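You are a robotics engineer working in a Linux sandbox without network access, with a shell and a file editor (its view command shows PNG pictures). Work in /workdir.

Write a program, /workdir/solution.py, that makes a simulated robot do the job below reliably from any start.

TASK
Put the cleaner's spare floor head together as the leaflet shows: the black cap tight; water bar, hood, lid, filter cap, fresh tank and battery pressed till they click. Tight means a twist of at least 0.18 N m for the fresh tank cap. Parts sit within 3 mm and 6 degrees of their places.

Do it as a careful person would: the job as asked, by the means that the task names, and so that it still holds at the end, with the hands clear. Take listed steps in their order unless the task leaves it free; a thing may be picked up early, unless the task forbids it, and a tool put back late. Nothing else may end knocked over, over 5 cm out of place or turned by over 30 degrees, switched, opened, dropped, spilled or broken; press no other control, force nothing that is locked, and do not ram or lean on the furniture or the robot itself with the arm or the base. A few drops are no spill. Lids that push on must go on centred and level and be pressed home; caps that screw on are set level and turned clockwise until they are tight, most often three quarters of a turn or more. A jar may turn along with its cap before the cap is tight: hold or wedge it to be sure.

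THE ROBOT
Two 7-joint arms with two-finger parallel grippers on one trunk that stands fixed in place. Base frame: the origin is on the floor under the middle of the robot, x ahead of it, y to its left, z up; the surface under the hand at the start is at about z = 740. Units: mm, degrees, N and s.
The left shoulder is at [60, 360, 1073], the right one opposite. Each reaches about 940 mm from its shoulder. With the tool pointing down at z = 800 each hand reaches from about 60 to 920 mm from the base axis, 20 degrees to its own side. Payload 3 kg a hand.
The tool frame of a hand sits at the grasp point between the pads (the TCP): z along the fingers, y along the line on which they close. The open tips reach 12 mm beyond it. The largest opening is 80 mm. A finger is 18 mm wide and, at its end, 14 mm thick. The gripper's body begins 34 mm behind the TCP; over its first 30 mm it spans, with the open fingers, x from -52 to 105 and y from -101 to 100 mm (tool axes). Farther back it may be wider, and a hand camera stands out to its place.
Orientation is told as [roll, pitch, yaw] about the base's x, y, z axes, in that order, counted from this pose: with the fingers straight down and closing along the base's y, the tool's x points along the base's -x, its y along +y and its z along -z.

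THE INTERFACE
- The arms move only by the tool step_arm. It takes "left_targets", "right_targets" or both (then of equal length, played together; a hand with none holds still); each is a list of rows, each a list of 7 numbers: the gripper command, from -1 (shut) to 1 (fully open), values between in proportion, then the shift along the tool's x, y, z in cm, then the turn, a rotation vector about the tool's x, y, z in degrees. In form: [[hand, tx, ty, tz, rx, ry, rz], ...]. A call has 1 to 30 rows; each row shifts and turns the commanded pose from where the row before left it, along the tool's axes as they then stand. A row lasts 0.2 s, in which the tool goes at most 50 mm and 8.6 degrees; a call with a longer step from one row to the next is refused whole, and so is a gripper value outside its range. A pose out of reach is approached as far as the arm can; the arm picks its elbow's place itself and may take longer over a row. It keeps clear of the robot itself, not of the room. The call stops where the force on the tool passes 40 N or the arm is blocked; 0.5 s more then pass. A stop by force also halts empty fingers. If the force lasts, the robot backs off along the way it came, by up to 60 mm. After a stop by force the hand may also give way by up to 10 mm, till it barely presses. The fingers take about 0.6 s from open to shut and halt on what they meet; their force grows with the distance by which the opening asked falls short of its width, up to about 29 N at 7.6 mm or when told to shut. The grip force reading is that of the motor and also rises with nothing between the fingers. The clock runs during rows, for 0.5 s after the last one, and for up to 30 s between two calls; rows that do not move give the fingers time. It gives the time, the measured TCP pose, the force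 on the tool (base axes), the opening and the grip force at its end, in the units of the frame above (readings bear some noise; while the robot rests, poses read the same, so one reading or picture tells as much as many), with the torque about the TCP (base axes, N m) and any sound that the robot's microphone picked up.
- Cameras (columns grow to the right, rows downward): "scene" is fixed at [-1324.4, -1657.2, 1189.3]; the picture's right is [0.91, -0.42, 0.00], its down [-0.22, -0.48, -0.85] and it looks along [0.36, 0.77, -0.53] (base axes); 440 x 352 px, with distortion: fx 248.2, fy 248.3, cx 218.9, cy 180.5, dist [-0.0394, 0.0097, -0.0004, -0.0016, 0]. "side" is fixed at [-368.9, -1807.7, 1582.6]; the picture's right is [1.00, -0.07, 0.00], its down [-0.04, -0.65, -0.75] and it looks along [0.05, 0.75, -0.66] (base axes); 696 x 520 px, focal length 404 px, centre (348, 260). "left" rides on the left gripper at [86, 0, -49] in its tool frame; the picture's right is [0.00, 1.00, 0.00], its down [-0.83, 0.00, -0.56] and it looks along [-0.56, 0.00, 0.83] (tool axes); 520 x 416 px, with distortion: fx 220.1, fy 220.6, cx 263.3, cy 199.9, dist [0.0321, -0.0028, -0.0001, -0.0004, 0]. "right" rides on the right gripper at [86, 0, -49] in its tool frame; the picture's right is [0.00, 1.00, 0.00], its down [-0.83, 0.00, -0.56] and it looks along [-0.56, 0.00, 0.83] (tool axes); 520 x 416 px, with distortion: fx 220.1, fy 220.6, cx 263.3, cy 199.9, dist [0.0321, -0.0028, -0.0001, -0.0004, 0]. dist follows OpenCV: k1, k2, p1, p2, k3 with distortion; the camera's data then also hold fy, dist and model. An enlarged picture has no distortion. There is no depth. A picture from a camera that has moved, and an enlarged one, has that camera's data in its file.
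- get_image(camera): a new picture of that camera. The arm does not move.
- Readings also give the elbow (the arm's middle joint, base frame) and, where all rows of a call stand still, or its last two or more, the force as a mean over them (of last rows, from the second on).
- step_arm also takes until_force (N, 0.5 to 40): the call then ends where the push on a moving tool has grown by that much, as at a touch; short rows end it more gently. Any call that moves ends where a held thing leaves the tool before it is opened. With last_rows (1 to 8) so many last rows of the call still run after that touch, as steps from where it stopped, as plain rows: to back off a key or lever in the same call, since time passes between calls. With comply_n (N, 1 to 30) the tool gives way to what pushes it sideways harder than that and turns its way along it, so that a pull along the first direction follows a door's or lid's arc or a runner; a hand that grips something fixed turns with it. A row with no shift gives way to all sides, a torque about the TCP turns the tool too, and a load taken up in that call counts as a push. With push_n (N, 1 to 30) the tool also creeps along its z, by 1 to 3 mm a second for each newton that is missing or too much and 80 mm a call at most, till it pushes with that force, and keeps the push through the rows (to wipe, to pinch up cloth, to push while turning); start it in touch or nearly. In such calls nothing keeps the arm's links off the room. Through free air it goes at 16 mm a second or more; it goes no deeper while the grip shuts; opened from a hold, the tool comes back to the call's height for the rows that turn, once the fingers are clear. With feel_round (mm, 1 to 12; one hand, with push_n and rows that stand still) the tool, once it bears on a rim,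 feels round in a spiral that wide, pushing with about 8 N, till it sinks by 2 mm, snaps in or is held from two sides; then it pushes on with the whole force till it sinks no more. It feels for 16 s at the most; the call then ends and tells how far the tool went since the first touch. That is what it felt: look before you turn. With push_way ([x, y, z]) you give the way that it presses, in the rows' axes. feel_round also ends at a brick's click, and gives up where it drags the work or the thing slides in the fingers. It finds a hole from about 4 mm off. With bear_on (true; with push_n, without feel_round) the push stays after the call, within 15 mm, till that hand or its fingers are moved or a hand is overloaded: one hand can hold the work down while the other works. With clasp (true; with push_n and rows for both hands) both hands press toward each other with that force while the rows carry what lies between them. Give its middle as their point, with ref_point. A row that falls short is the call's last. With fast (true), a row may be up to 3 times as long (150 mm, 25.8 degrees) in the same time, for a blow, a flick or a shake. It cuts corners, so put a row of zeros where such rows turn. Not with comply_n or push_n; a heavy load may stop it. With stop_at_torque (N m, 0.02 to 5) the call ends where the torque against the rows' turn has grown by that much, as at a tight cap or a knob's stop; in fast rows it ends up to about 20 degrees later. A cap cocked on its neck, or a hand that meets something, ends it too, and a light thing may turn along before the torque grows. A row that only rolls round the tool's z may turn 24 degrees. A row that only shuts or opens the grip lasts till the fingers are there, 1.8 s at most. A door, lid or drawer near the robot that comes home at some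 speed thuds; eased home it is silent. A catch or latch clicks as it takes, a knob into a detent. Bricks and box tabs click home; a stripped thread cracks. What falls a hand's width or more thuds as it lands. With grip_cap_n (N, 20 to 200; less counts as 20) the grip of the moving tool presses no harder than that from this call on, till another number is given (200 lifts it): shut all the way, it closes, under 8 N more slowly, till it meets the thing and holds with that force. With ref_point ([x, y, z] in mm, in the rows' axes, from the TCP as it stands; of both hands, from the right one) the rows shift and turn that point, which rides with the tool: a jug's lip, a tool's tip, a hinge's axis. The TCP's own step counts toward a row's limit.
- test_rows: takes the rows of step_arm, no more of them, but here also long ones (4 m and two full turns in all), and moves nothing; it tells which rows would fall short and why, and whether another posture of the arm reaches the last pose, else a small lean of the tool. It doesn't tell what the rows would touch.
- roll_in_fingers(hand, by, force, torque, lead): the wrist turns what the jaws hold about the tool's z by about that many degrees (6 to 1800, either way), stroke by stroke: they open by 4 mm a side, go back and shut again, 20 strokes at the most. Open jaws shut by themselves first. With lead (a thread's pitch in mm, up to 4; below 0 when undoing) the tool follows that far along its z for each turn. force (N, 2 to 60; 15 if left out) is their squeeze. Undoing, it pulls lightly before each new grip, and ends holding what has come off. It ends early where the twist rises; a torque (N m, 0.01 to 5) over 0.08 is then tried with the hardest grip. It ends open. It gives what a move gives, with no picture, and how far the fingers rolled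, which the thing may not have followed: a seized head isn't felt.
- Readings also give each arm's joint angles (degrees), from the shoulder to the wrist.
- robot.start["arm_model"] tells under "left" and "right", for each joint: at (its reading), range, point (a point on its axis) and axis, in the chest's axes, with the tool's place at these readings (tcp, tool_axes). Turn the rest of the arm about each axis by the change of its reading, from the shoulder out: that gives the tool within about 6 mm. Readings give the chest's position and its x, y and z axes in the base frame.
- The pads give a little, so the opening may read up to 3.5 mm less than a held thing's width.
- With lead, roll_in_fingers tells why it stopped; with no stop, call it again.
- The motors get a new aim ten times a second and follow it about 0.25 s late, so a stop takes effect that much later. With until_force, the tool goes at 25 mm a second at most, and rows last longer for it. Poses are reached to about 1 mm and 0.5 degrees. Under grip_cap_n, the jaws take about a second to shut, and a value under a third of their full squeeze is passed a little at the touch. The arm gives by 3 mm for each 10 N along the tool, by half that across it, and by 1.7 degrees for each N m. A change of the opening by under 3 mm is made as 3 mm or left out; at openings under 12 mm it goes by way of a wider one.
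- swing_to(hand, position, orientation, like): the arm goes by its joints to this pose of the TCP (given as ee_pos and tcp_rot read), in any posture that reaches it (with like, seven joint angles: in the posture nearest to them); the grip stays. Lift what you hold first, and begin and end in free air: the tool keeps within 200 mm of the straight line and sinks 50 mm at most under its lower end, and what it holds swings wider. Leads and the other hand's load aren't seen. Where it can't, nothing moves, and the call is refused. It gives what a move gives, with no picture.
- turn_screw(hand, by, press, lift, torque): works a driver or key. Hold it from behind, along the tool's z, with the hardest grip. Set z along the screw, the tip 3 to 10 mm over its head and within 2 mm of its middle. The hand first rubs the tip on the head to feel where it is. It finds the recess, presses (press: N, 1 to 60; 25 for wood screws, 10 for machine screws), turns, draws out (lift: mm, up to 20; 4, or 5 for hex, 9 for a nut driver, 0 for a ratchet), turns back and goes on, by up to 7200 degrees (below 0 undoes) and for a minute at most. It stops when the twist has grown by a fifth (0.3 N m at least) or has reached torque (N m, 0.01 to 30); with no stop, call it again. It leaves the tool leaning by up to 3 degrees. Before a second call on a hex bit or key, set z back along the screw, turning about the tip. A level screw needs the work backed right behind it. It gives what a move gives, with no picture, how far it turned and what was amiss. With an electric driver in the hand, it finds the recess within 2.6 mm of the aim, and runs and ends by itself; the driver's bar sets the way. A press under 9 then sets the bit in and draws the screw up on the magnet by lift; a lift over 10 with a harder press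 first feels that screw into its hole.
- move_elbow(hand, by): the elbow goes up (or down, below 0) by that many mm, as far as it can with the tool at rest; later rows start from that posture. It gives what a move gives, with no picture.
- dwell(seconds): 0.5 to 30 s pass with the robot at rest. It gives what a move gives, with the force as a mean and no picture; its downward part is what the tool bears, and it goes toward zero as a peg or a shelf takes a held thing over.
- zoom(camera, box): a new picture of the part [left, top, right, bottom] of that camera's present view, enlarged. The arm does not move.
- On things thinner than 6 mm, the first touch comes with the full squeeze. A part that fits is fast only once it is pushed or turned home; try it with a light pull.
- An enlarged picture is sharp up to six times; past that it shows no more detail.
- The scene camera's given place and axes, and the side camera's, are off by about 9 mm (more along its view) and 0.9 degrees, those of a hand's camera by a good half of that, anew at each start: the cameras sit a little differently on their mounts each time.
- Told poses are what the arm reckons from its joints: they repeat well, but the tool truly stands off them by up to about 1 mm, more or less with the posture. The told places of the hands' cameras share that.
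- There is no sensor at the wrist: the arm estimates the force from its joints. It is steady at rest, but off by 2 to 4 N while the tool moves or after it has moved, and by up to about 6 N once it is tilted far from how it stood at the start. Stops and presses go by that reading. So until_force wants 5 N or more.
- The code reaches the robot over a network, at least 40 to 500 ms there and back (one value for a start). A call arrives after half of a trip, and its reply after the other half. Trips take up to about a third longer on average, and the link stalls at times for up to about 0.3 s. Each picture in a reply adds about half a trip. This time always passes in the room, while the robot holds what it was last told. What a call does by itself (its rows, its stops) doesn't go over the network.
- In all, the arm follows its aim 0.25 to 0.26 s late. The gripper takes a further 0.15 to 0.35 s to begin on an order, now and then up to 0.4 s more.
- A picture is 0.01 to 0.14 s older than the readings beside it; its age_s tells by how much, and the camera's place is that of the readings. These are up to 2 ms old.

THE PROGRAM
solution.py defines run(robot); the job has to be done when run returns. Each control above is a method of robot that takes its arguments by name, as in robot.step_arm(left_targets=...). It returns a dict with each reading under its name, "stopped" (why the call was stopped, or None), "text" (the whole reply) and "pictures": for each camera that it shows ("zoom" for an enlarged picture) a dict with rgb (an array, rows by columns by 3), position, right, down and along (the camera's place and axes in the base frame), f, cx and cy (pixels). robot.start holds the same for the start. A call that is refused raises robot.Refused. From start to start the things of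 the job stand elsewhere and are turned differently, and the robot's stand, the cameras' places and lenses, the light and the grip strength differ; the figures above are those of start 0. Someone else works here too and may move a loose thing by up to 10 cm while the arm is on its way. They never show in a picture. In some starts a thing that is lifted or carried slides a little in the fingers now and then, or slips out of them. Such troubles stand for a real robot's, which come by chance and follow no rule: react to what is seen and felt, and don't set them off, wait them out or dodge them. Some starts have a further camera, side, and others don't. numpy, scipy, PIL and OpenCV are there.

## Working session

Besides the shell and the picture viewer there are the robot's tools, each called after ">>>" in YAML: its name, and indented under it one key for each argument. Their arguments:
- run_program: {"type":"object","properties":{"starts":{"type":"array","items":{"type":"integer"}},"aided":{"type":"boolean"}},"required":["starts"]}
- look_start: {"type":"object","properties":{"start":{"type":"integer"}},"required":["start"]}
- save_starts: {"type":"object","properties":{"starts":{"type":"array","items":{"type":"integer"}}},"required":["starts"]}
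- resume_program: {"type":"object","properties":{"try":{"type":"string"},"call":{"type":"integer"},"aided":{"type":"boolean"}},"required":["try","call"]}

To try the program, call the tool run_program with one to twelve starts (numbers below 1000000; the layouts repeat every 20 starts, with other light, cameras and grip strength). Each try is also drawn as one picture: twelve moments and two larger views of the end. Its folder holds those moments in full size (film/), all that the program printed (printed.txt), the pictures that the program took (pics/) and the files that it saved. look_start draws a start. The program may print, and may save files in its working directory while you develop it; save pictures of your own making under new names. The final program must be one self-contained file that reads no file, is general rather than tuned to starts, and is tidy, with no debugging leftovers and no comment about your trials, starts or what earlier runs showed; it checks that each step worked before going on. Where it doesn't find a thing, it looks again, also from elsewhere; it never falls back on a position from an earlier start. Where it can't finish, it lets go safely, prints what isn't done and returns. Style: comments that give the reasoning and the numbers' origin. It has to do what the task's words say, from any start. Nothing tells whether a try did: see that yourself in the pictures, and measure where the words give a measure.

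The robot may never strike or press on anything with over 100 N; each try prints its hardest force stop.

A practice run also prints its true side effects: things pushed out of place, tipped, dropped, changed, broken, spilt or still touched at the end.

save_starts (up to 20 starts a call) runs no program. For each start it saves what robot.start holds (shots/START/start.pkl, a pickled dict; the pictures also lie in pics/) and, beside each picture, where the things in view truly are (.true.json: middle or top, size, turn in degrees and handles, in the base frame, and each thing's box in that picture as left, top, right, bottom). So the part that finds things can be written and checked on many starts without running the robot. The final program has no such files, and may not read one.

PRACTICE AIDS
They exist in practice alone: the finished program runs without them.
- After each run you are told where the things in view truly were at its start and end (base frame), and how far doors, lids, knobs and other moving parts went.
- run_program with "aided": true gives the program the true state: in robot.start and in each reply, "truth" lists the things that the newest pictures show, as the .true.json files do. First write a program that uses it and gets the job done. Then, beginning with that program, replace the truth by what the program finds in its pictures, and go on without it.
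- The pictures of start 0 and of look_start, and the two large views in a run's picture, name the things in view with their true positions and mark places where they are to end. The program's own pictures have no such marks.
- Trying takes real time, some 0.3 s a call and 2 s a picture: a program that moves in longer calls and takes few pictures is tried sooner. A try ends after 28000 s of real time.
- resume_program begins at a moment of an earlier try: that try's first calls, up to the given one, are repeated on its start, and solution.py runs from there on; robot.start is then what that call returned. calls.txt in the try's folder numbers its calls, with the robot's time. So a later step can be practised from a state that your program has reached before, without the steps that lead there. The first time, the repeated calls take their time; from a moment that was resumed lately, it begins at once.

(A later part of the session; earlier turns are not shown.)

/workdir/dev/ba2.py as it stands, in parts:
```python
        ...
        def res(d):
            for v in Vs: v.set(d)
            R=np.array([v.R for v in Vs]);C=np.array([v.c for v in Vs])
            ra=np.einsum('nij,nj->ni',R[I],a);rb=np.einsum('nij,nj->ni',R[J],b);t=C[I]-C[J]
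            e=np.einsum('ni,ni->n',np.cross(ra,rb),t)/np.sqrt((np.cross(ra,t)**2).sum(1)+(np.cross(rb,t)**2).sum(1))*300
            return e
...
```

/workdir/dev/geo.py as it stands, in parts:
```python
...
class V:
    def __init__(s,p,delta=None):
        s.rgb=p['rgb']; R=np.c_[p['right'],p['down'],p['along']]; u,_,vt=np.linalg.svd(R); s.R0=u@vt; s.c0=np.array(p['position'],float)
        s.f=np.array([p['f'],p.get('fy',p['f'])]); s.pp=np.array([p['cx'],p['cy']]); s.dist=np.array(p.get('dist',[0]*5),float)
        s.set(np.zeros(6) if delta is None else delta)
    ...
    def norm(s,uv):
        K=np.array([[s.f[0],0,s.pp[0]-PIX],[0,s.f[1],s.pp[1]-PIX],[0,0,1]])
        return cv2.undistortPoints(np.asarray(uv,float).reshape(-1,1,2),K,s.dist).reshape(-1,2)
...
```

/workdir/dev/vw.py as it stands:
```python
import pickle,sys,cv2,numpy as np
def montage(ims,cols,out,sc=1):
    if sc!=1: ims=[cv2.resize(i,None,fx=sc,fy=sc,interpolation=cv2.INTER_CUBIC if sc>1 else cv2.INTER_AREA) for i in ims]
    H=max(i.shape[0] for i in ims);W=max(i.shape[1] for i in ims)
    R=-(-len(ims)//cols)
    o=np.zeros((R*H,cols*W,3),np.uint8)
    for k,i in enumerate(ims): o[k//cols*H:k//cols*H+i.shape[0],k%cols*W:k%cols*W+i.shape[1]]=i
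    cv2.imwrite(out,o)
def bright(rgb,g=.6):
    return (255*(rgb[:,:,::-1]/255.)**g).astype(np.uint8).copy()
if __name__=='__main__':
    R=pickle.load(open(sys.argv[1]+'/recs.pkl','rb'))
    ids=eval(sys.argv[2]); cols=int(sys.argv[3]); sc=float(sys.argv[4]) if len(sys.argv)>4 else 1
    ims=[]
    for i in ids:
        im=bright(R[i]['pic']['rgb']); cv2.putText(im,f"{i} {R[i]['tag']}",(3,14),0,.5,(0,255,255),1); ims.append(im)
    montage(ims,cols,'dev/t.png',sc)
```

View /workdir/dev/t.png

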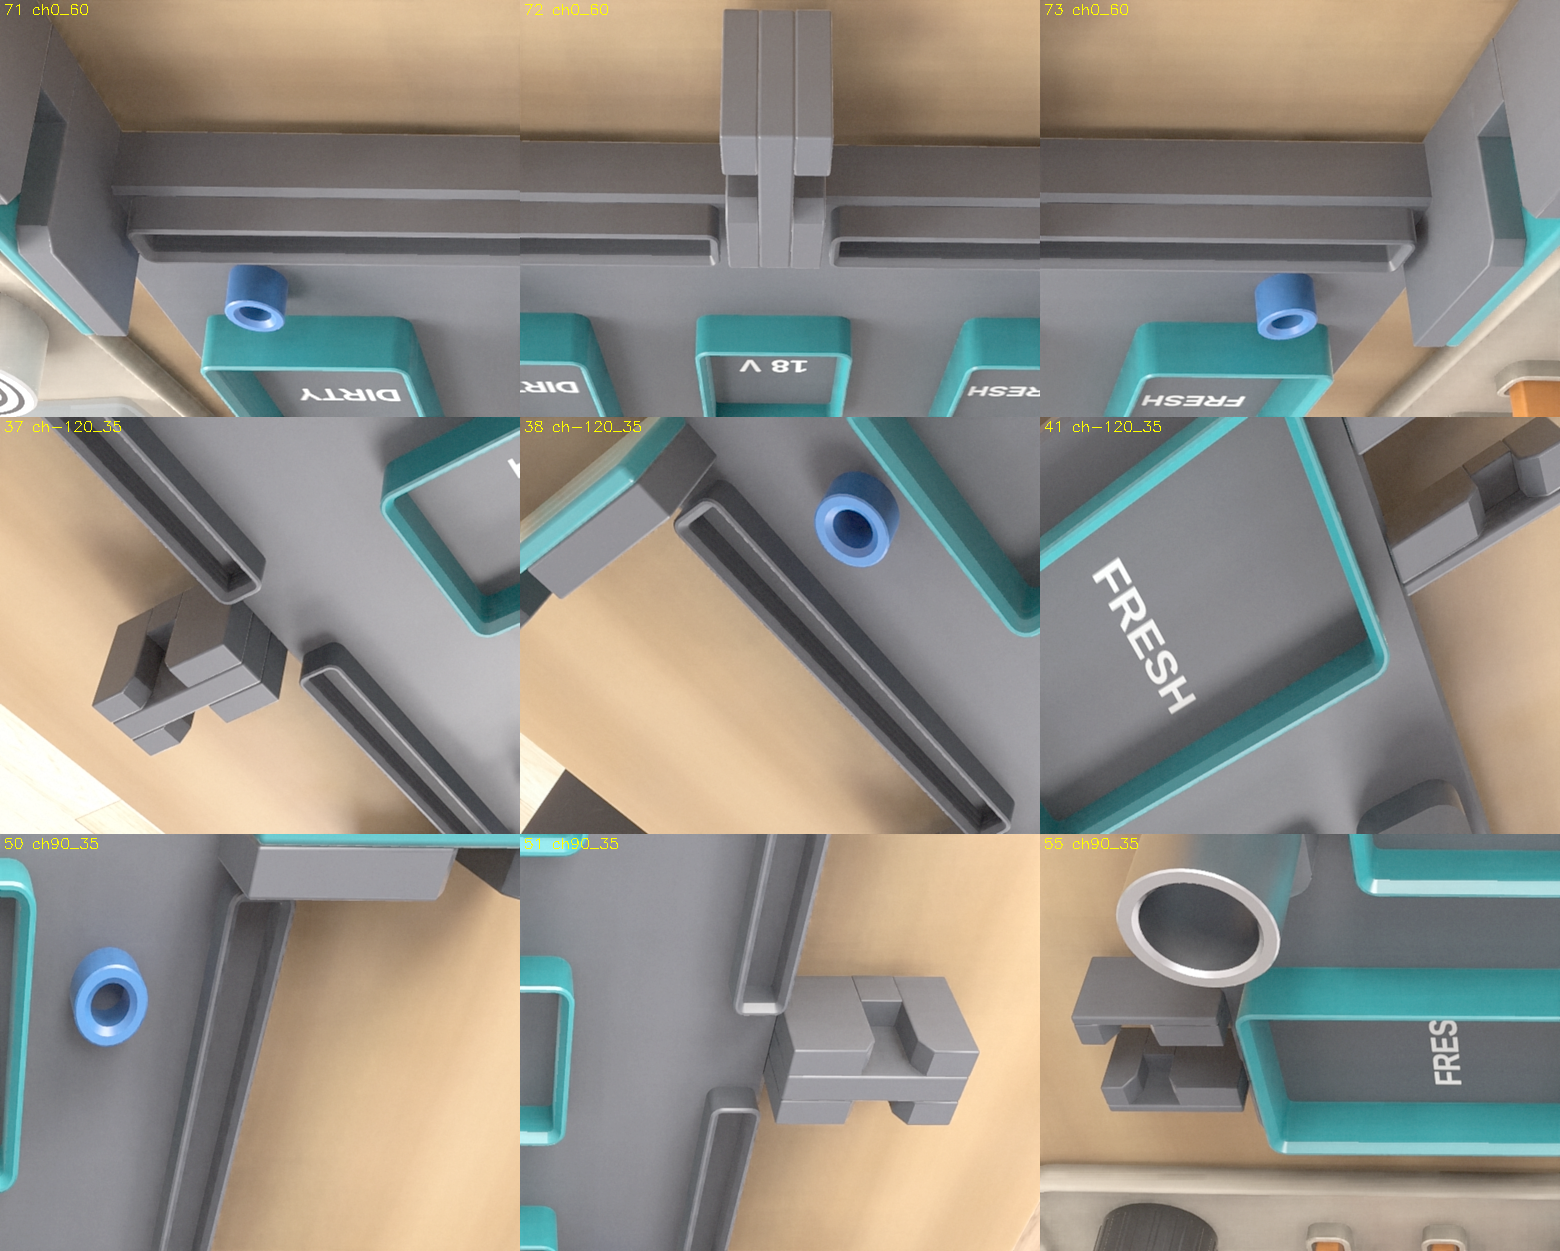

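```bash
cd /workdir; cat > dev/core.py <<'E'
import numpy as np, cv2
from scipy.spatial.transform import Rotation as Rot

def turn(axis, deg):
    return Rot.from_euler(axis, deg, degrees=True).as_matrix()
def pose(p=(0,0,0), R=np.eye(3)):
    T=np.eye(4); T[:3,:3]=R; T[:3,3]=p; return T
def apply(T,P): return np.asarray(P,float)@T[:3,:3].T+T[:3,3]
inv=np.linalg.inv
def nudge(d): return pose(d[:3],Rot.from_rotvec(d[3:],degrees=True).as_matrix())
def unit(v): return v/np.maximum(np.linalg.norm(v,axis=-1,keepdims=True),1e-9)

def outline(hx,hy,r):
    if hx==hy and r>=hx:
        a=np.arange(32)*np.pi/16; return hx*np.c_[np.cos(a),np.sin(a)]
    r=max(r,.2); a=np.linspace(0,np.pi/2,6); q=np.c_[hx-r+r*np.cos(a),hy-r+r*np.sin(a)]
    return np.vstack([q,q[::-1]*[-1,1],-q,q[::-1]*[1,-1]])
class Solid:
    def __init__(s,rings,colour,caps=(1,1)):
        s.rings=np.array(rings,float); s.caps=caps
        s.colours=colour if isinstance(colour,list) else [colour]*(len(rings)+1)
    def at(s,p=(0,0,0),R=np.eye(3)):
        r=s.rings@np.asarray(R,float).T+p
        return Solid(r if np.linalg.det(R)>0 else r[:,::-1],s.colours,s.caps)
def loft(hx,hy,r,profile,colour,caps=(1,1)):
    return Solid([np.c_[o,np.full(len(o),z)] for d,z in profile for o in [outline(hx-d,hy-d,r-d)]],colour,caps)
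def lathe(profile,colour,caps=(1,1)):
    return Solid([np.c_[outline(r,r,r),np.full(32,z)] for r,z in profile],colour,caps)
ALONG_X=np.array([[0,0,1.],[1,0,0],[0,1,0]])
def prism(section,x0,x1,colour):
    "section: (y,z) counter-clockwise"
    return Solid([[(x,y,z) for y,z in section] for x in (x0,x1)],colour)
def box(x0,x1,y0,y1,z0,z1,colour): return prism([(y0,z0),(y1,z0),(y1,z1),(y0,z1)],x0,x1,colour)
MIRROR=np.diag([-1.,1,1])
def both(*solids): return [*solids,*[s.at(R=MIRROR) for s in solids]]

def mesh_edges(solids):
    A,B,N1,N2,C=[],[],[],[],[]
    for s in solids:
        r=s.rings; nx=np.roll(r,-1,1)
        n=unit(np.cross(nx[:-1]-r[1:],nx[1:]-r[:-1]))
        ends=[unit(np.cross(r[k],nx[k]).sum(0))*sg for k,sg in((0,-1),(-1,1))]
        ext=np.concatenate([np.broadcast_to(ends[0],n[:1].shape),n,np.broadcast_to(ends[1],n[:1].shape)])
        if not s.caps[0]: ext[0]=[0,0,1]
        if not s.caps[1]: ext[-1]=[0,0,1]
        A+=[r,r[:-1]];B+=[nx,r[1:]];N1+=[ext[:-1],np.roll(n,1,1)];N2+=[ext[1:],n]
    return [np.concatenate([x.reshape(-1,3) for x in X]) for X in (A,B,N1,N2)]
def surface(solids,step):
    P,N,C=[],[],[]
    for s in solids:
        r=s.rings; nx=np.roll(r,-1,1)
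        for k in range(len(r)-1):
            m=int(np.linalg.norm(r[k+1]-r[k],axis=1).max()/step)+1
            cnt=(np.maximum(np.linalg.norm(nx[k]-r[k],axis=1),np.linalg.norm(nx[k+1]-r[k+1],axis=1))/step).astype(int)+1
            j=np.repeat(np.arange(len(cnt)),cnt); t=((np.arange(len(j))-np.repeat(np.cumsum(cnt)-cnt,cnt)+.5)/cnt[j])[:,None]
            a=r[k,j]*(1-t)+nx[k,j]*t;b=r[k+1,j]*(1-t)+nx[k+1,j]*t;u=((np.arange(m)+.5)/m)[:,None,None]
            P.append((a*(1-u)+b*u).reshape(-1,3)); N.append(np.tile(unit(np.cross(nx[k]-r[k+1],nx[k+1]-r[k]))[j],(m,1))); C+=[s.colours[k+1]]*len(P[-1])
        for k,sg in((0,-1),(-1,1)):
            if not s.caps[k]: continue
            n=unit(np.cross(r[k],nx[k]).sum(0)); e=nx[k]-r[k]; u=unit(e[np.argmax((e*e).sum(1))]); B=np.array([u,np.cross(n,u)]); q=(r[k]-r[k,0])@B.T
            lo,hi=q.min(0),q.max(0); cnt=((hi-lo)/step).astype(int)+1; cell=(hi-lo)/cnt
            m=np.zeros(cnt[::-1],np.uint8); cv2.fillPoly(m,[np.round(((q-lo)/cell-.5)*16).astype(np.int32)],1,shift=4)
            P.append(r[k,0]+(lo+(np.argwhere(m)[:,::-1]+.5)*cell)@B); N.append(np.tile(n*sg,(len(P[-1]),1))); C+=[s.colours[k]]*len(P[-1])
    return np.concatenate(P),np.concatenate(N),np.array(C)
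class Model:
    def __init__(s,solids,step=1.2):
        s.solids=solids
        A,B,N1,N2=mesh_edges(solids); L=np.linalg.norm(B-A,axis=1); end=np.cumsum(L)
        d=np.arange(.5,end[-1],1.0); s.ei=i=np.searchsorted(end,d); s.et=t=(1-(end[i]-d)/L[i])[:,None]
        s.P=A[i]*(1-t)+B[i]*t; s.T=unit(B-A)[i]; s.N1=N1[i]; s.N2=N2[i]; s.sharp=(s.N1*s.N2).sum(1)<.9
        s.skin,s.normal,s.colour=surface(solids,step)
        s.lo,s.hi=s.skin.min(0),s.skin.max(0); s.mid=(s.lo+s.hi)/2

class View:
    def __init__(s,p,delta=np.eye(4)):
        s.rgb=p['rgb']; u,_,vt=np.linalg.svd(np.c_[p['right'],p['down'],p['along']]); s.told=pose(p['position'],u@vt)
        s.f=np.array([p['f'],p.get('fy',p['f'])]); s.pp=np.array([p['cx'],p['cy']])-PIX; s.dist=np.array(p.get('dist',[0]*5),float)
        s.T=s.told@delta; s._feat=None; s.size=np.array(s.rgb.shape[1::-1])
    @property
    def c(s): return s.T[:3,3]
    def local(s,P): return (np.asarray(P,float)-s.T[:3,3])@s.T[:3,:3]
    def project(s,P):
        q=s.local(P); z=np.maximum(q[...,2],1e-3); x=q[...,0]/z; y=q[...,1]/z
        k1,k2,p1,p2,k3=s.dist
        if k1:
            r=np.minimum(x*x+y*y,4); g=1+r*(k1+r*(k2+r*k3)); x,y=x*g+2*p1*x*y+p2*(r+2*x*x),y*g+p1*(r+2*y*y)+2*p2*x*y
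        return np.stack([x,y],-1)*s.f+s.pp
    def ray(s,uv):
        K=np.array([[s.f[0],0,s.pp[0]],[0,s.f[1],s.pp[1]],[0,0,1]])
        n=cv2.undistortPoints(np.asarray(uv,float).reshape(-1,1,2),K,s.dist).reshape(-1,2)
        return unit(np.c_[n,np.ones(len(n))]@s.T[:3,:3].T)
    def inside(s,uv,m=0): return ((uv>=m)&(uv<=s.size-1-m)).all(-1)
    @property
    def feat(s):
        if s._feat is None:
            l=np.log(cv2.GaussianBlur(s.rgb.astype(np.float32),(0,0),.7)+20)
            s._feat=l@np.array([[.33,1.2,0],[.34,-1.2,-1.2],[.33,0,1.2]],np.float32)
        return s._feat
PIX=0.
def depth_map(v,P,cell):
    uv=v.project(P); ok=v.inside(uv); ij=(uv[ok]/cell).astype(int); shape=(v.size/cell).astype(int)+1
    z=np.full(shape[0]*shape[1],1e4,np.float32); np.minimum.at(z,ij[:,1]*shape[0]+ij[:,0],np.linalg.norm(P[ok]-v.c,axis=1).astype(np.float32))
    return z.reshape(shape[::-1])
def visible_edges(v,m,T,others=(),gap=4,margin=3):
    P=apply(T,m.P); e=apply(inv(T),v.c)-m.P; D=np.linalg.norm(e,axis=1); e/=D[:,None]
    a,b=(m.N1*e).sum(1),(m.N2*e).sum(1)
    uv=v.project(P)
    ok=np.where(m.sharp,np.maximum(a,b)>.03,a*b<0)&v.inside(uv,margin)&(abs((m.T*e).sum(1))<.95)
    i=np.flatnonzero(ok)
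    if not len(i): return i
    scale=v.f[0]/np.percentile(v.local(P[i])[:,2],10); i=i[::max(1,int(gap/scale))]
    cell=1.5*scale; ij=(uv[i]/cell).astype(int)
    z=depth_map(v,apply(T,m.skin-.4*m.normal),cell); z=cv2.dilate(z,np.array([[0,1,0],[1,1,1],[0,1,0]],np.uint8))
    ok=D[i]<z[ij[:,1],ij[:,0]]+1.
    for Q in others:
        cell=2.5*v.f[0]/max(30,np.percentile(v.local(Q)[:,2],20)); ij=(uv[i]/cell).astype(int)
        ok&=D[i]<cv2.erode(depth_map(v,Q,cell),np.ones((2,2),np.uint8))[ij[:,1],ij[:,0]]+5
    return i[ok]
def measure(v,P,Tn,reach,K=4):
    """returns J (N,3: mm of residual per mm of point move), candidates offsets (N,K) in mm, strengths, mm per px"""
    uv=v.project(P); G=np.stack([v.project(P+d)-uv for d in np.eye(3)*.1],-1)*10
    t=unit(np.einsum('nij,nj->ni',G,Tn)); n=t[:,::-1]*[1,-1]
    J=np.einsum('ni,nij->nj',n,G); px=1/np.linalg.norm(J,axis=1); J*=px[:,None]
    L=int(np.ceil(reach/np.median(px)))+2; s=np.arange(-L,L+1)
    prof=0
    for k in(-1.5,0,1.5):
        q=(uv[:,None]+n[:,None]*s[:,None]+t[:,None]*k).astype(np.float32)
        prof=prof+cv2.remap(v.feat,q,None,cv2.INTER_LINEAR,borderMode=cv2.BORDER_REPLICATE)
    g=np.linalg.norm(prof[:,2:]-prof[:,:-2],axis=2)/3
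    a,b,c=g[:,:-2],g[:,1:-1],g[:,2:]
    w=np.where((b>a)&(b>=c),b*b/(b*b+.06**2),0); off=(s[2:-2]+.5*(a-c)/np.minimum(a-2*b+c,-1e-6))*px[:,None]
    o=np.argsort(-w,1)[:,:K]
    w=np.take_along_axis(w,o,1)
    return J,np.where(w>0,np.take_along_axis(off,o,1),0),w,px
def em(J,off,w,px,prior,d0,sigmas):
    """J (N,M). prior: information matrix; d0: prior mean"""
    d=np.zeros(J.shape[1])
    for sg in sigmas:
        s2=(sg*sg+(.5*px)**2)[:,None]
        e=off-(J@d)[:,None]; p=w*np.exp(-e*e/(2*s2)); tot=p.sum(1); W=tot/(tot+.15)/s2[:,0]; y=(p*off).sum(1)/np.maximum(tot,1e-12)
        H=(J*W[:,None]).T@J*.1
        d=np.linalg.solve(H+prior,J.T@(W*y)*.1+prior@d0)
    return d,p.max(1),H
def draw(v,m,T,im=None,sc=1,col=(0,0,255),others=(),g=.6):
    if im is None: im=cv2.resize((255*(v.rgb[:,:,::-1]/255.)**g).astype(np.uint8),None,fx=sc,fy=sc,interpolation=cv2.INTER_CUBIC)
    i=visible_edges(v,m,T,others,gap=4/sc)
    for u in np.round((v.project(apply(T,m.P[i]))+.5)*sc-.5).astype(int):
        if 0<=u[0]<im.shape[1] and 0<=u[1]<im.shape[0]: im[u[1],u[0]]=col; im[u[1],max(u[0]-1,0)]=col
    return im
E
cat > dev/pfit.py <<'E'
import sys; sys.path.insert(0,'/workdir/dev')
from core import *
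from vw import montage
import pickle,types
def pfit(build,par,free,items,T0,views,deltas,tsig=(3,3,.01,.01,.01,2),rounds=((5,(2,2,1.5,1.5)),(3,(1.2,1,.8,.8)),(2,(.6,.5,.4,.4)),(1.5,(.4,.3,.3)),(1.5,(.3,.2,.2))),psig=2.,vsig=(.5,.08),dsig=(4,.6),others=None):
    """views: list of View with .hand,.grp ; deltas: dict hand->4x4. per-group pose perturbation."""
    grps=sorted({v.grp for v in views}); hands=sorted({v.hand for v in views})
    gp={g:np.eye(4) for g in grps}; T=T0.copy(); par=dict(par); nf=len(free)
    M=nf+6+6*len(hands)+6*len(grps); acc=np.zeros(M)
    sig=np.r_[[psig]*nf,tsig,([dsig[0]]*3+[dsig[1]]*3)*len(hands),([vsig[0]]*3+[vsig[1]]*3)*len(grps)]
    for reach,sigmas in rounds:
        m=Model(build(types.SimpleNamespace(**par)))
        dP=[]
        for k in free:
            A,B,_,_=mesh_edges(build(types.SimpleNamespace(**{**par,k:par[k]+.01})))
            dP.append((A[m.ei]*(1-m.et)+B[m.ei]*m.et-m.P)*100)
        Js,O,W,PX=[],[],[],[]
        for v in views:
            v.T=v.told@deltas[v.hand]@gp[v.grp]
            i=visible_edges(v,m,T,others(v) if others else (),gap=5)
            if len(i)<10: continue
            P=apply(T,m.P[i]); J,off,w,px=measure(v,P,m.T[i]@T[:3,:3].T,reach)
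            if off.shape[1]<4: off=np.pad(off,((0,0),(0,4-off.shape[1])));w=np.pad(w,((0,0),(0,4-w.shape[1])))
            Jl=J@T[:3,:3]; F=np.zeros((len(i),M),np.float32)
            for k in range(nf): F[:,k]=(Jl*dP[k][i]).sum(1)
            F[:,nf:nf+6]=np.c_[Jl,np.cross(m.P[i],Jl)*np.pi/180]
            Jc=J@v.T[:3,:3]; Jc=-np.c_[Jc,np.cross(v.local(P),Jc)*np.pi/180]
            a=nf+6+6*hands.index(v.hand); F[:,a:a+6]=Jc
            a=nf+6+6*len(hands)+6*grps.index(v.grp); F[:,a:a+6]=Jc
            Js.append(F);O.append(off);W.append(w);PX.append(px)
        d,p,H=em(np.concatenate(Js),np.concatenate(O),np.concatenate(W),np.concatenate(PX),np.diag(1/sig**2),-acc,sigmas)
        acc+=d
        for k in range(nf): par[free[k]]+=d[k]
        T=T@nudge(d[nf:nf+6])
        for j,h in enumerate(hands): deltas[h]=deltas[h]@nudge(d[nf+6+6*j:][:6])
        for j,g in enumerate(grps): gp[g]=gp[g]@nudge(d[nf+6+6*len(hands)+6*j:][:6])
        print('round',reach,len(p),round(p.mean(),3))
    for v in views: v.T=v.told@deltas[v.hand]@gp[v.grp]
    sd=np.sqrt(np.diag(np.linalg.inv(H+np.diag(1/sig**2))))
    print(', '.join(f'{k}={par[k]:.1f}'+(f'(?{sd[i]:.1f})' if sd[i]>.25 else '') for i,k in enumerate(free)))
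    print('pose',vec(T)); print({h:vec(deltas[h]) for h in hands})
    return par,T,gp
def vec(T): return np.round(np.r_[T[:3,3],Rot.from_matrix(T[:3,:3]).as_rotvec(degrees=True)],2)
def load(run,cond=lambda r:True):
    out=[]
    for k,r in enumerate(pickle.load(open(run+'/recs.pkl','rb'))):
        if cond(r):
            v=View(r['pic']); v.hand=r['hand']; v.grp=r['tag']; v.k=k; v.rec=r; out.append(v)
    return out
E
cat > dev/m_chassis.py <<'E'
from pfit import *
def slotted(y0,y1,top,yc,hw,bot,cw,ch):
    return [(y0,0),(y1,0),(y1,top),(yc+hw+cw,top),(yc+hw,top-ch),(yc+hw,bot),(yc-hw,bot),(yc-hw,top-ch),(yc-hw-cw,top),(y0,top)]
def rim(hx,hy,r,z0,top,wall,cw,ch,col):
    return loft(hx,hy,r,[(0,z0),(0,top),(wall-cw,top),(wall,top-ch),(wall,z0)],col,(0,0))
def build(p):
    S=[loft(p.px,(p.py1-p.py0)/2,p.pr,[(0,0),(0,p.pz-p.pc),(p.pc,p.pz)],'slate').at((0,(p.py1+p.py0)/2,0))]
    S+=both(prism(slotted(p.cy0,p.cy1,p.cz,p.ry,p.rw,p.rb,p.rc,p.rch),p.cx0,p.cx1,'slate'),
            box(p.cx1,p.cx2,p.ty0,p.ty1,0,p.tz,'teal'),
            prism(slotted(p.my0,p.my1,p.mz,p.ry,p.rw,p.rb,p.rc,p.rch),p.mx0,p.mx1,'slate'),
            rim(p.kx,p.ky,p.kr,p.pz,p.kz,p.kw,p.kc,p.kch,'slate').at((p.kX,p.kY,0)),
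            lathe([(p.sr,p.pz),(p.sr,p.sz),(p.si+p.sc,p.sz),(p.si,p.sz-p.sch),(p.si,p.pz)],'blue',(0,0)).at((p.sX,p.sY,0)),
            *[s.at((p.fX,0,0)) for s in both(prism(slotted(p.fy0,p.fy1,p.fz,p.wy,p.ww,p.wb,p.wc,p.wch),p.fx0,p.fx1,'slate'),box(p.fx1,p.fx2,p.fy0,p.fy1,0,p.fz,'slate'))])
    S+=[box(-p.mx0,p.mx0,p.my0,p.my1,0,p.mz,'slate'),
        rim(p.dx,p.dy,p.dr,p.pz,p.dz,p.dw,p.dc,p.dch,'teal').at((p.dX,p.dY,0)),
        rim(p.ex,p.ey,p.er,p.pz,p.ez,p.ew,p.dc,p.dch,'teal').at((p.eX,p.eY,0)),
        rim(p.bx,p.by,p.br,p.pz,p.bz,p.bw,p.dc,p.dch,'teal').at((0,p.bY,0)),
        loft(p.ux,p.uy,p.ur,[(0,p.pz),(0,p.uz-p.uc),(p.uc,p.uz)],'slate').at((0,p.uY,0)),
        lathe([(p.tr,p.uz),(p.tr,p.Tz),(p.ti+1,p.Tz),(p.ti,p.Tz-1),(p.ti,p.uz)],'steel',(0,0)).at((0,p.tY,0))]
    return S
par=dict(px=136,py0=-73,py1=89,pr=6,pz=20,pc=2,cy0=-126,cy1=-57,cz=52,ry=-97.5,rw=5,rb=18,rc=3,rch=4,cx0=124,cx1=132,cx2=136,ty0=-126,ty1=-57,tz=52,
 my0=-116,my1=-76,mz=49,mx0=4,mx1=11.5,kx=53,ky=6.7,kr=3,kz=30,kw=2.2,kc=1.2,kch=2,kX=68,kY=-65,sr=9.5,sz=32,si=4.5,sc=1.5,sch=2,sX=100,sY=-36.5,
 fX=92,fy0=91,fy1=133,fz=31,wy=117,ww=4.5,wb=18,wc=3,wch=4,fx0=9,fx1=16,fx2=19,dx=32,dy=52,dr=6,dz=38,dw=3,dc=2,dch=3,dX=92,dY=33,ex=30,ey=52,er=6,ez=38,ew=3,eX=-92,eY=33,
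 bx=24,by=34,br=5,bz=34,bw=3,bY=14,ux=24,uy=17,ur=8,uz=36,uc=4,uY=72,tr=15,Tz=76,ti=11,tY=73.5)
if __name__=='__main__':
    views=load('runs/005_start18',lambda r:r['tag'][0]=='c' and r['zoom'])
    D={'left':nudge(np.array([-.3,-2.77,-.58,.09,.34,-.49]))}
    T=pose((533,88,740),turn('z',-90))
    import os
    if len(sys.argv)>1: par=pickle.load(open('dev/p_chassis.pkl','rb'))[0]; par.update(eval(sys.argv[1]))
    par,T,gp=pfit(build,par,[k for k in par if k not in('sY','px')],None,T,views,D,tsig=(3,3,2,.01,.01,2))
    for g in gp: print(g,vec(gp[g]))
    pickle.dump((par,T,D),open('dev/p_chassis.pkl','wb'))
    m=Model(build(types.SimpleNamespace(**par)))
    montage([draw(v,m,T) for v in views if v.k in(1,2,4,5,22,23,25,27,72,55,41,51)],3,'dev/t.png')
E
time python3 dev/m_chassis.py
```

```text
round 5 127078 0.814
round 3 120500 0.736
round 2 119464 0.62
round 1.5 117769 0.592
round 1.5 117424 0.535
py0=-71.3, py1=93.8, pr=6.4, pz=19.0, pc=0.2, cy0=-128.7, cy1=-56.8, cz=49.6, ry=-100.8, rw=5.5, rb=17.6, rc=2.2, rch=5.5, cx0=124.7, cx1=132.4, cx2=135.8, ty0=-129.1, ty1=-56.8, tz=49.6, my0=-115.5, my1=-74.0, mz=50.1, mx0=3.8, mx1=11.7, kx=52.3, ky=5.9, kr=0.2, kz=30.4, kw=0.0, kc=0.1, kch=0.8, kX=68.1, kY=-65.3, sr=8.0, sz=31.9, si=4.2, sc=1.5, sch=1.4, sX=100.3, fX=92.2, fy0=93.0, fy1=131.9, fz=29.3, wy=118.1, ww=4.6, wb=16.1, wc=2.9, wch=4.8, fx0=9.1, fx1=17.1, fx2=17.3, dx=31.5, dy=51.7, dr=4.9, dz=37.4, dw=2.4, dc=2.6, dch=7.3, dX=92.3, dY=33.7, ex=29.6, ey=51.9, er=4.9, ez=37.3, ew=2.7, eX=-92.3, eY=33.7, bx=25.5, by=33.4, br=5.0, bz=33.8, bw=2.6, bY=15.7, ux=25.0, uy=17.0, ur=10.6, uz=35.4, uc=1.9, uY=73.5, tr=16.1, Tz=73.8, ti=11.9, tY=73.9
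pose [ 5.3174e+02  8.7280e+01  7.4064e+02  1.0000e-02 -3.0000e-02 -9.0080e+01]
{'left': array([ 0.4 , -1.94, -0.47,  0.3 ,  0.21, -0.44])}
ch-120_35 [ 0.42 -0.6  -0.02 -0.24 -0.3  -0.23]
ch-45_35 [-1.38 -0.67 -1.    0.04  0.1   0.04]
ch-90_0 [-0.27 -0.21  0.02  0.   -0.09 -0.08]
ch-90_35 [ 0.27  0.64 -0.56  0.13 -0.28 -0.25]
ch0_-25 [-0.15  0.54  0.18  0.25  0.12  0.12]
ch0_0 [ 0.22 -0.3   0.03  0.03  0.01  0.04]
ch0_35 [-0.06  1.1   1.01  0.24  0.1   0.06]
ch0_60 [-0.05  0.18  0.54 -0.08  0.13  0.06]
ch45_35 [ 0.6  -0.11 -0.19 -0.07  0.08  0.02]
ch90_35 [-0.26 -0.3  -0.28 -0.16  0.15  0.17]
ch90_5 [ 0.66 -0.26  0.28 -0.14 -0.04  0.05]
real	0m17.237s
user	0m29.410s
sys	0m2.253s
```

View /workdir/dev/t.png

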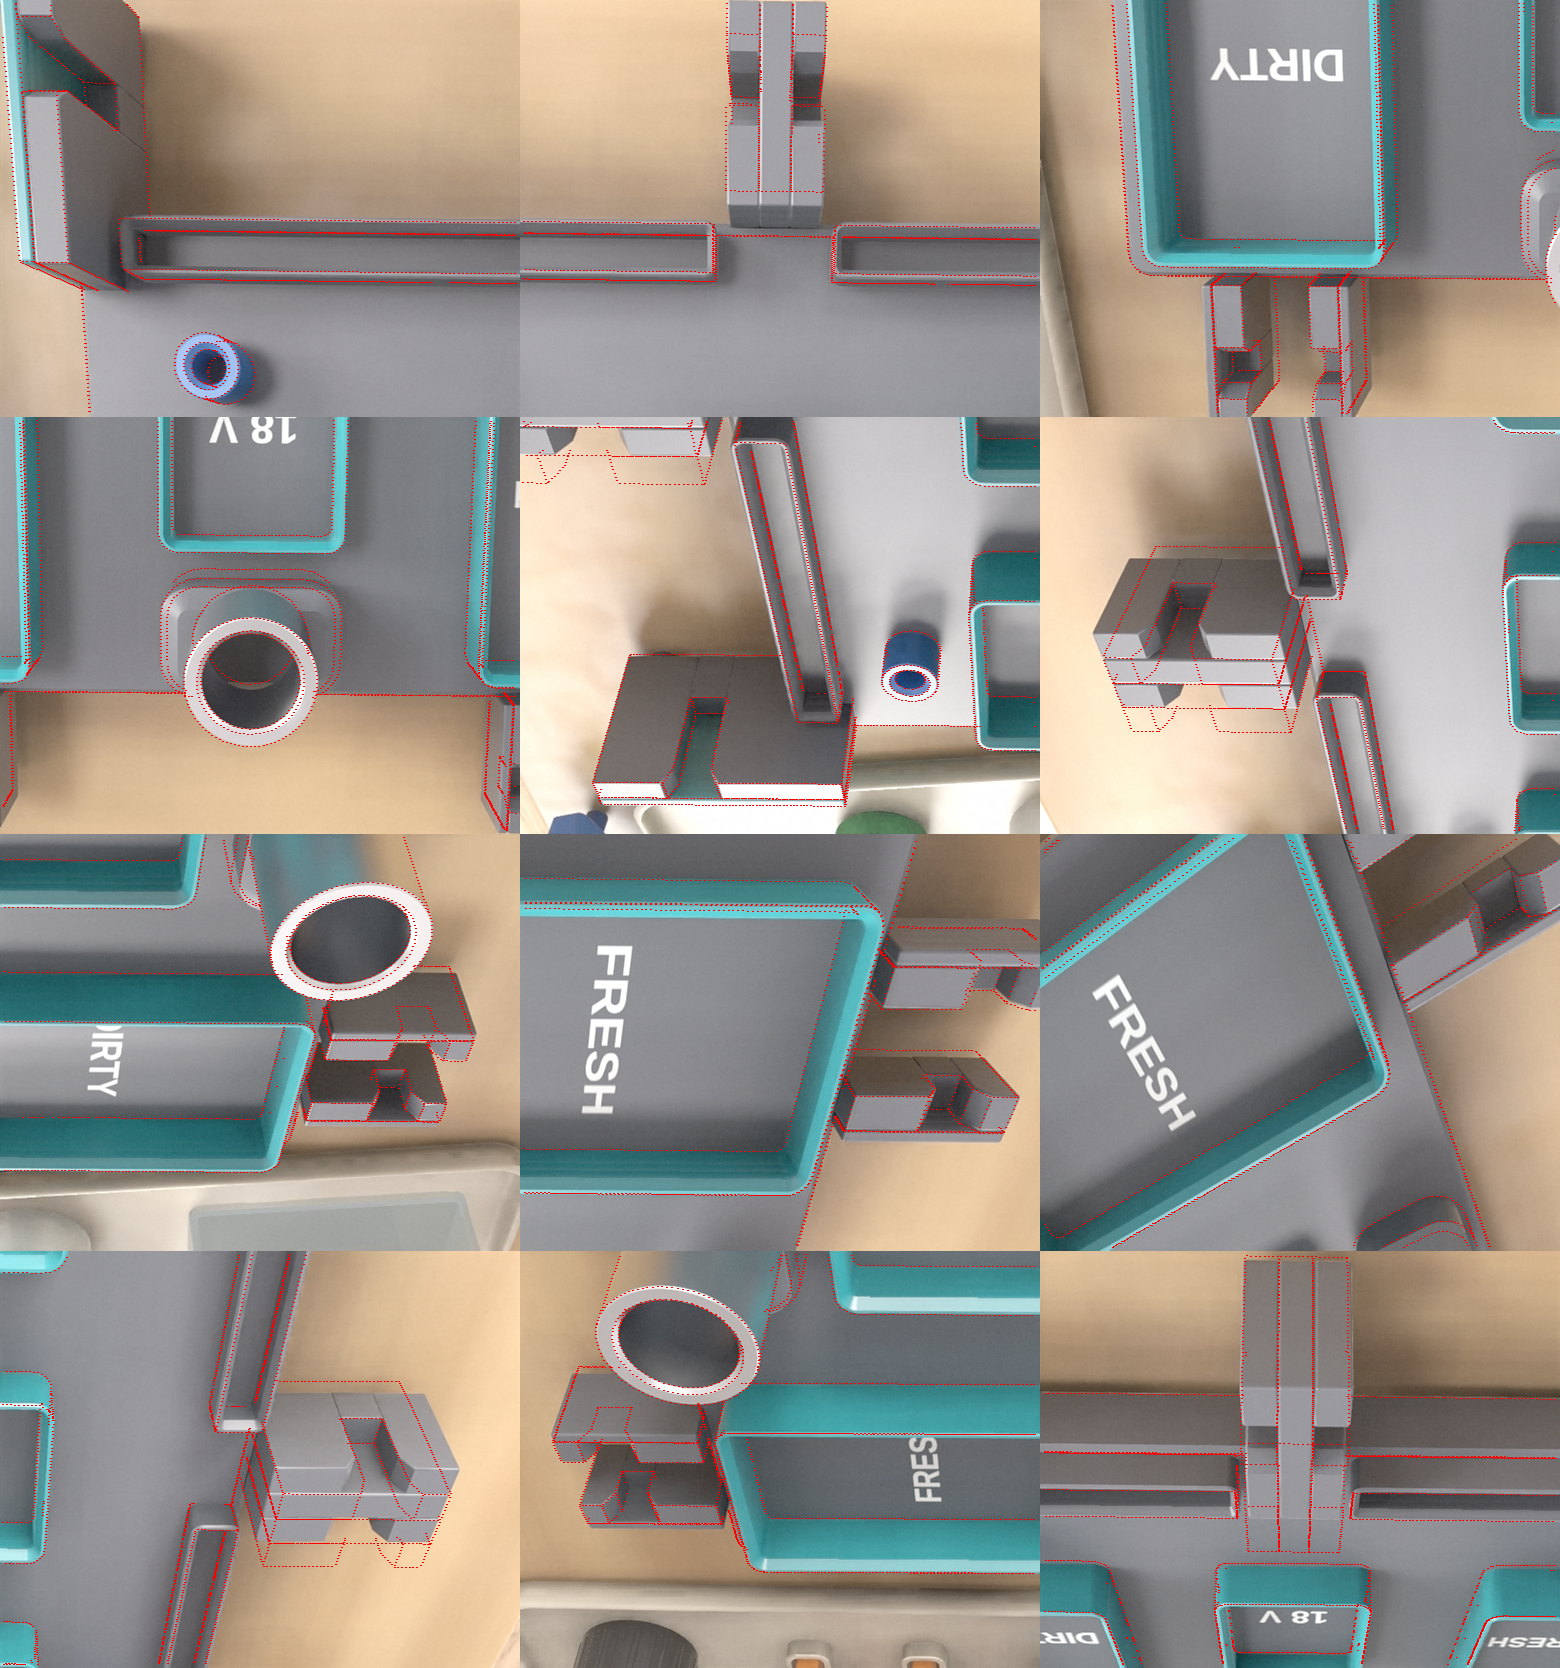

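```bash
cd /workdir; python3 - <<'E'
import re
s=open('dev/m_chassis.py').read()
s=s.replace("def slotted(y0,y1,top,yc,hw,bot,cw,ch):\n    return [(y0,0),(y1,0)","def slotted(z0,y0,y1,top,yc,hw,bot,cw,ch):\n    return [(y0,z0),(y1,z0)")
s=s.replace("prism(slotted(p.cy0","prism(slotted(p.z0,p.cy0").replace("prism(slotted(p.my0","prism(slotted(p.z0,p.my0").replace("prism(slotted(p.fy0","prism(slotted(p.z0,p.fy0")
s=s.replace("[(0,0),(0,p.pz-p.pc)","[(0,p.z0),(0,p.pz-p.pc)").replace(",0,p.tz",",p.z0,p.tz").replace("p.fy1,0,p.fz","p.fy1,p.z0,p.fz").replace("p.my1,0,p.mz","p.my1,p.z0,p.mz")
s=s.replace("not in('sY','px')","not in('sY','pc','kr','kw','kc','kch','ur','uc','dc','dch')").replace("tsig=(3,3,2,","tsig=(3,3,.01,")
s=s.replace("par,T,gp=pfit(","par,T,gp=pfit(").replace("None,T,views,D,","None,T,views,D,rounds=((2,(.8,.8,.6,.6)),(2,(.6,.5,.4,.4)),(1.5,(.4,.3,.3)),(1.5,(.3,.2,.2)),(1.5,(.2,.2,.2))),").replace("T=pose((533,88,740),turn('z',-90))","T=pose((531.8,87.3,740),turn('z',-90.05))")
s=s.replace("if len(sys.argv)>1: par=pickle.load(open('dev/p_chassis.pkl','rb'))[0];","if len(sys.argv)>1: par,_,D=pickle.load(open('dev/p_chassis.pkl','rb'));")
open('dev/m_chassis.py','w').write(s)
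E
python3 dev/m_chassis.py "dict(z0=4,pz=20,pc=1,px=135,py0=-73,mz=43,my0=-119,my1=-74,cz=50.5,tz=50.5,fz=30.5,fx2=19.5,fx1=16.5,fx0=9,kr=3,kw=2.2,kc=1.4,kch=2,ky=6.6,kx=52.7,ur=8,uc=3,ux=24,uy=15.5,uz=33,dc=1.8,dch=3,dz=38,ez=38,Tz=75,ti=11.5,rb=18.5,wb=17)"
```

```text
round 2 125792 0.78
round 2 126041 0.748
round 1.5 125649 0.712
round 1.5 125586 0.657
round 1.5 126314 0.663
px=135.0(?0.3), py0=-74.5, py1=92.4(?0.3), pr=5.9, pz=20.7(?0.3), cy0=-127.7, cy1=-56.5, cz=50.4(?0.3), ry=-100.1, rw=5.5, rb=18.7(?0.3), rc=2.9, rch=4.9, cx0=123.5(?0.3), cx1=131.2(?0.3), cx2=134.7(?0.3), ty0=-127.6(?0.3), ty1=-56.7, tz=50.3(?0.3), my0=-119.8, my1=-73.5, mz=40.5(?0.3), mx0=4.0, mx1=11.7, kx=52.4, ky=6.7, kz=30.6(?0.3), kX=67.6, kY=-65.3, sr=7.9, sz=32.6(?0.3), si=4.2, sc=1.5, sch=1.3, sX=99.4, fX=91.5, fy0=91.9(?0.3), fy1=130.2(?0.4), fz=30.2(?0.3), wy=116.7(?0.4), ww=4.5, wb=17.2(?0.3), wc=2.9, wch=4.9, fx0=9.1, fx1=16.9, fx2=19.7, dx=31.4, dy=51.3, dr=5.2, dz=38.5(?0.3), dw=3.0, dX=91.4, dY=33.1, ex=29.5, ey=51.3, er=5.3, ez=38.5(?0.3), ew=3.0, eX=-91.5, eY=33.1, bx=25.3, by=33.2, br=5.1, bz=34.6(?0.3), bw=3.0, bY=15.2, ux=25.1, uy=15.0, uz=33.0(?0.3), uY=72.9(?0.3), tr=15.9, Tz=74.2(?0.3), ti=11.8, tY=72.9(?0.3), z0=6.8(?0.3)
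pose [ 5.3197e+02  8.7330e+01  7.4000e+02  1.0000e-02 -3.0000e-02 -9.0100e+01]
{'left': array([ 0.47, -2.92,  1.79,  0.21,  0.2 , -0.41])}
ch-120_35 [-0.14 -0.16  0.25 -0.16 -0.21 -0.15]
ch-45_35 [-0.19 -0.28 -0.15  0.11 -0.1  -0.07]
ch-90_0 [-0.21  0.33 -0.2   0.09 -0.16 -0.1 ]
ch-90_35 [ 0.03 -0.2   0.14 -0.01 -0.24 -0.17]
ch0_-25 [ 0.18  0.25 -0.06  0.14  0.08  0.1 ]
ch0_0 [ 0.27  0.2  -0.11  0.14  0.01  0.03]
ch0_35 [-0.06 -0.1  -0.22  0.09  0.11  0.05]
ch0_60 [-0.16  0.04  0.64 -0.08  0.14  0.04]
ch45_35 [ 0.21 -0.04  0.26 -0.06  0.13  0.07]
ch90_35 [ 0.2  -0.13 -0.31 -0.17  0.1   0.12]
ch90_5 [-0.12  0.07 -0.21 -0.1   0.15  0.1 ]
```

View /workdir/dev/t.png

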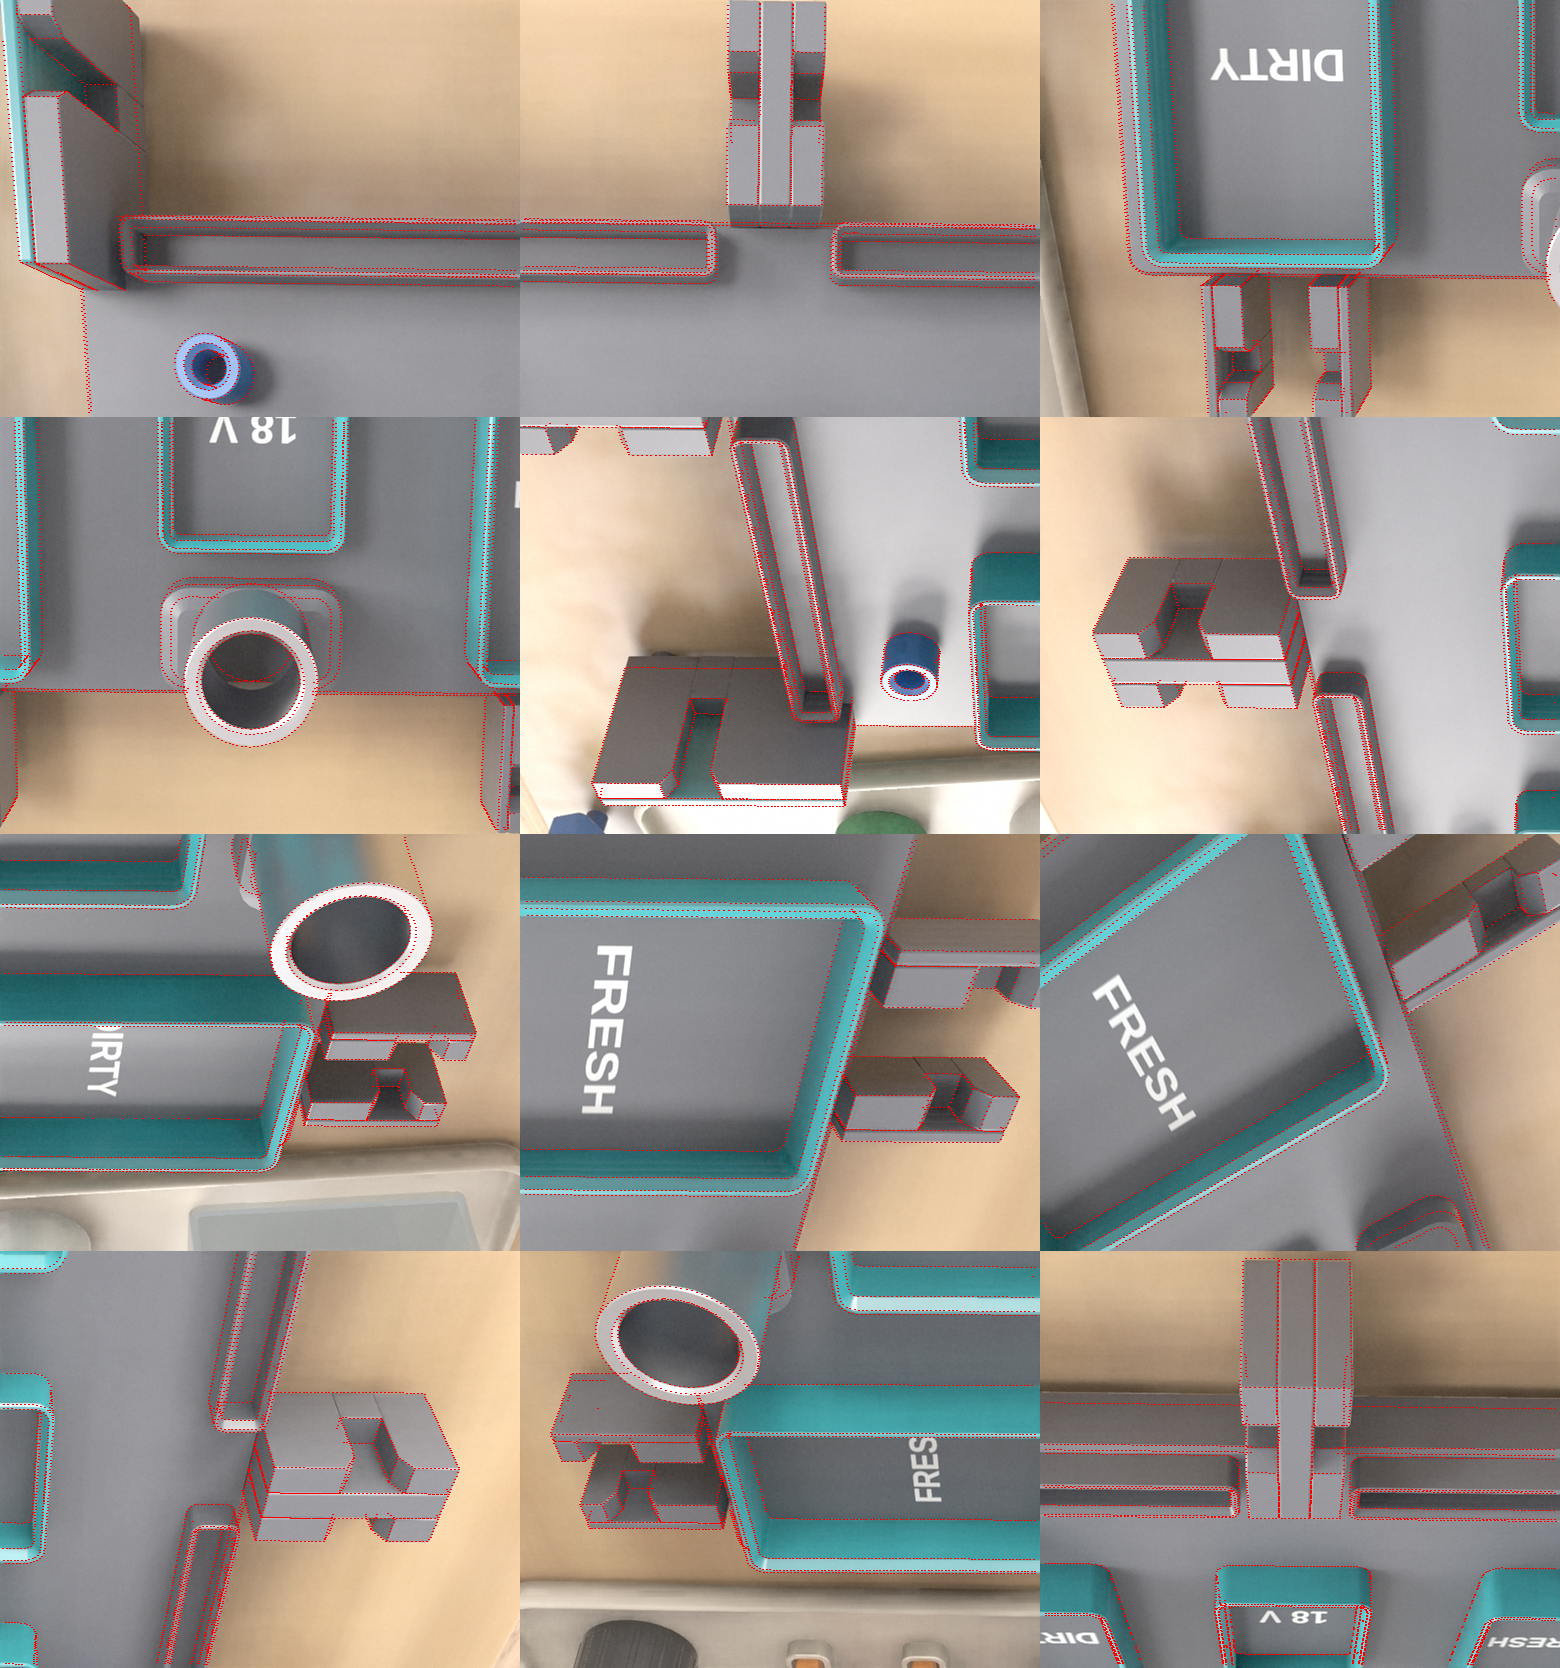

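```bash
cd /workdir; python3 dev/vw.py runs/006_start18 "[1,9,17,25,2,18,10,26,3,11,19,7,4,12,20,28,13,21,29,30]" 4 0.9
```

```text
(no output)
```

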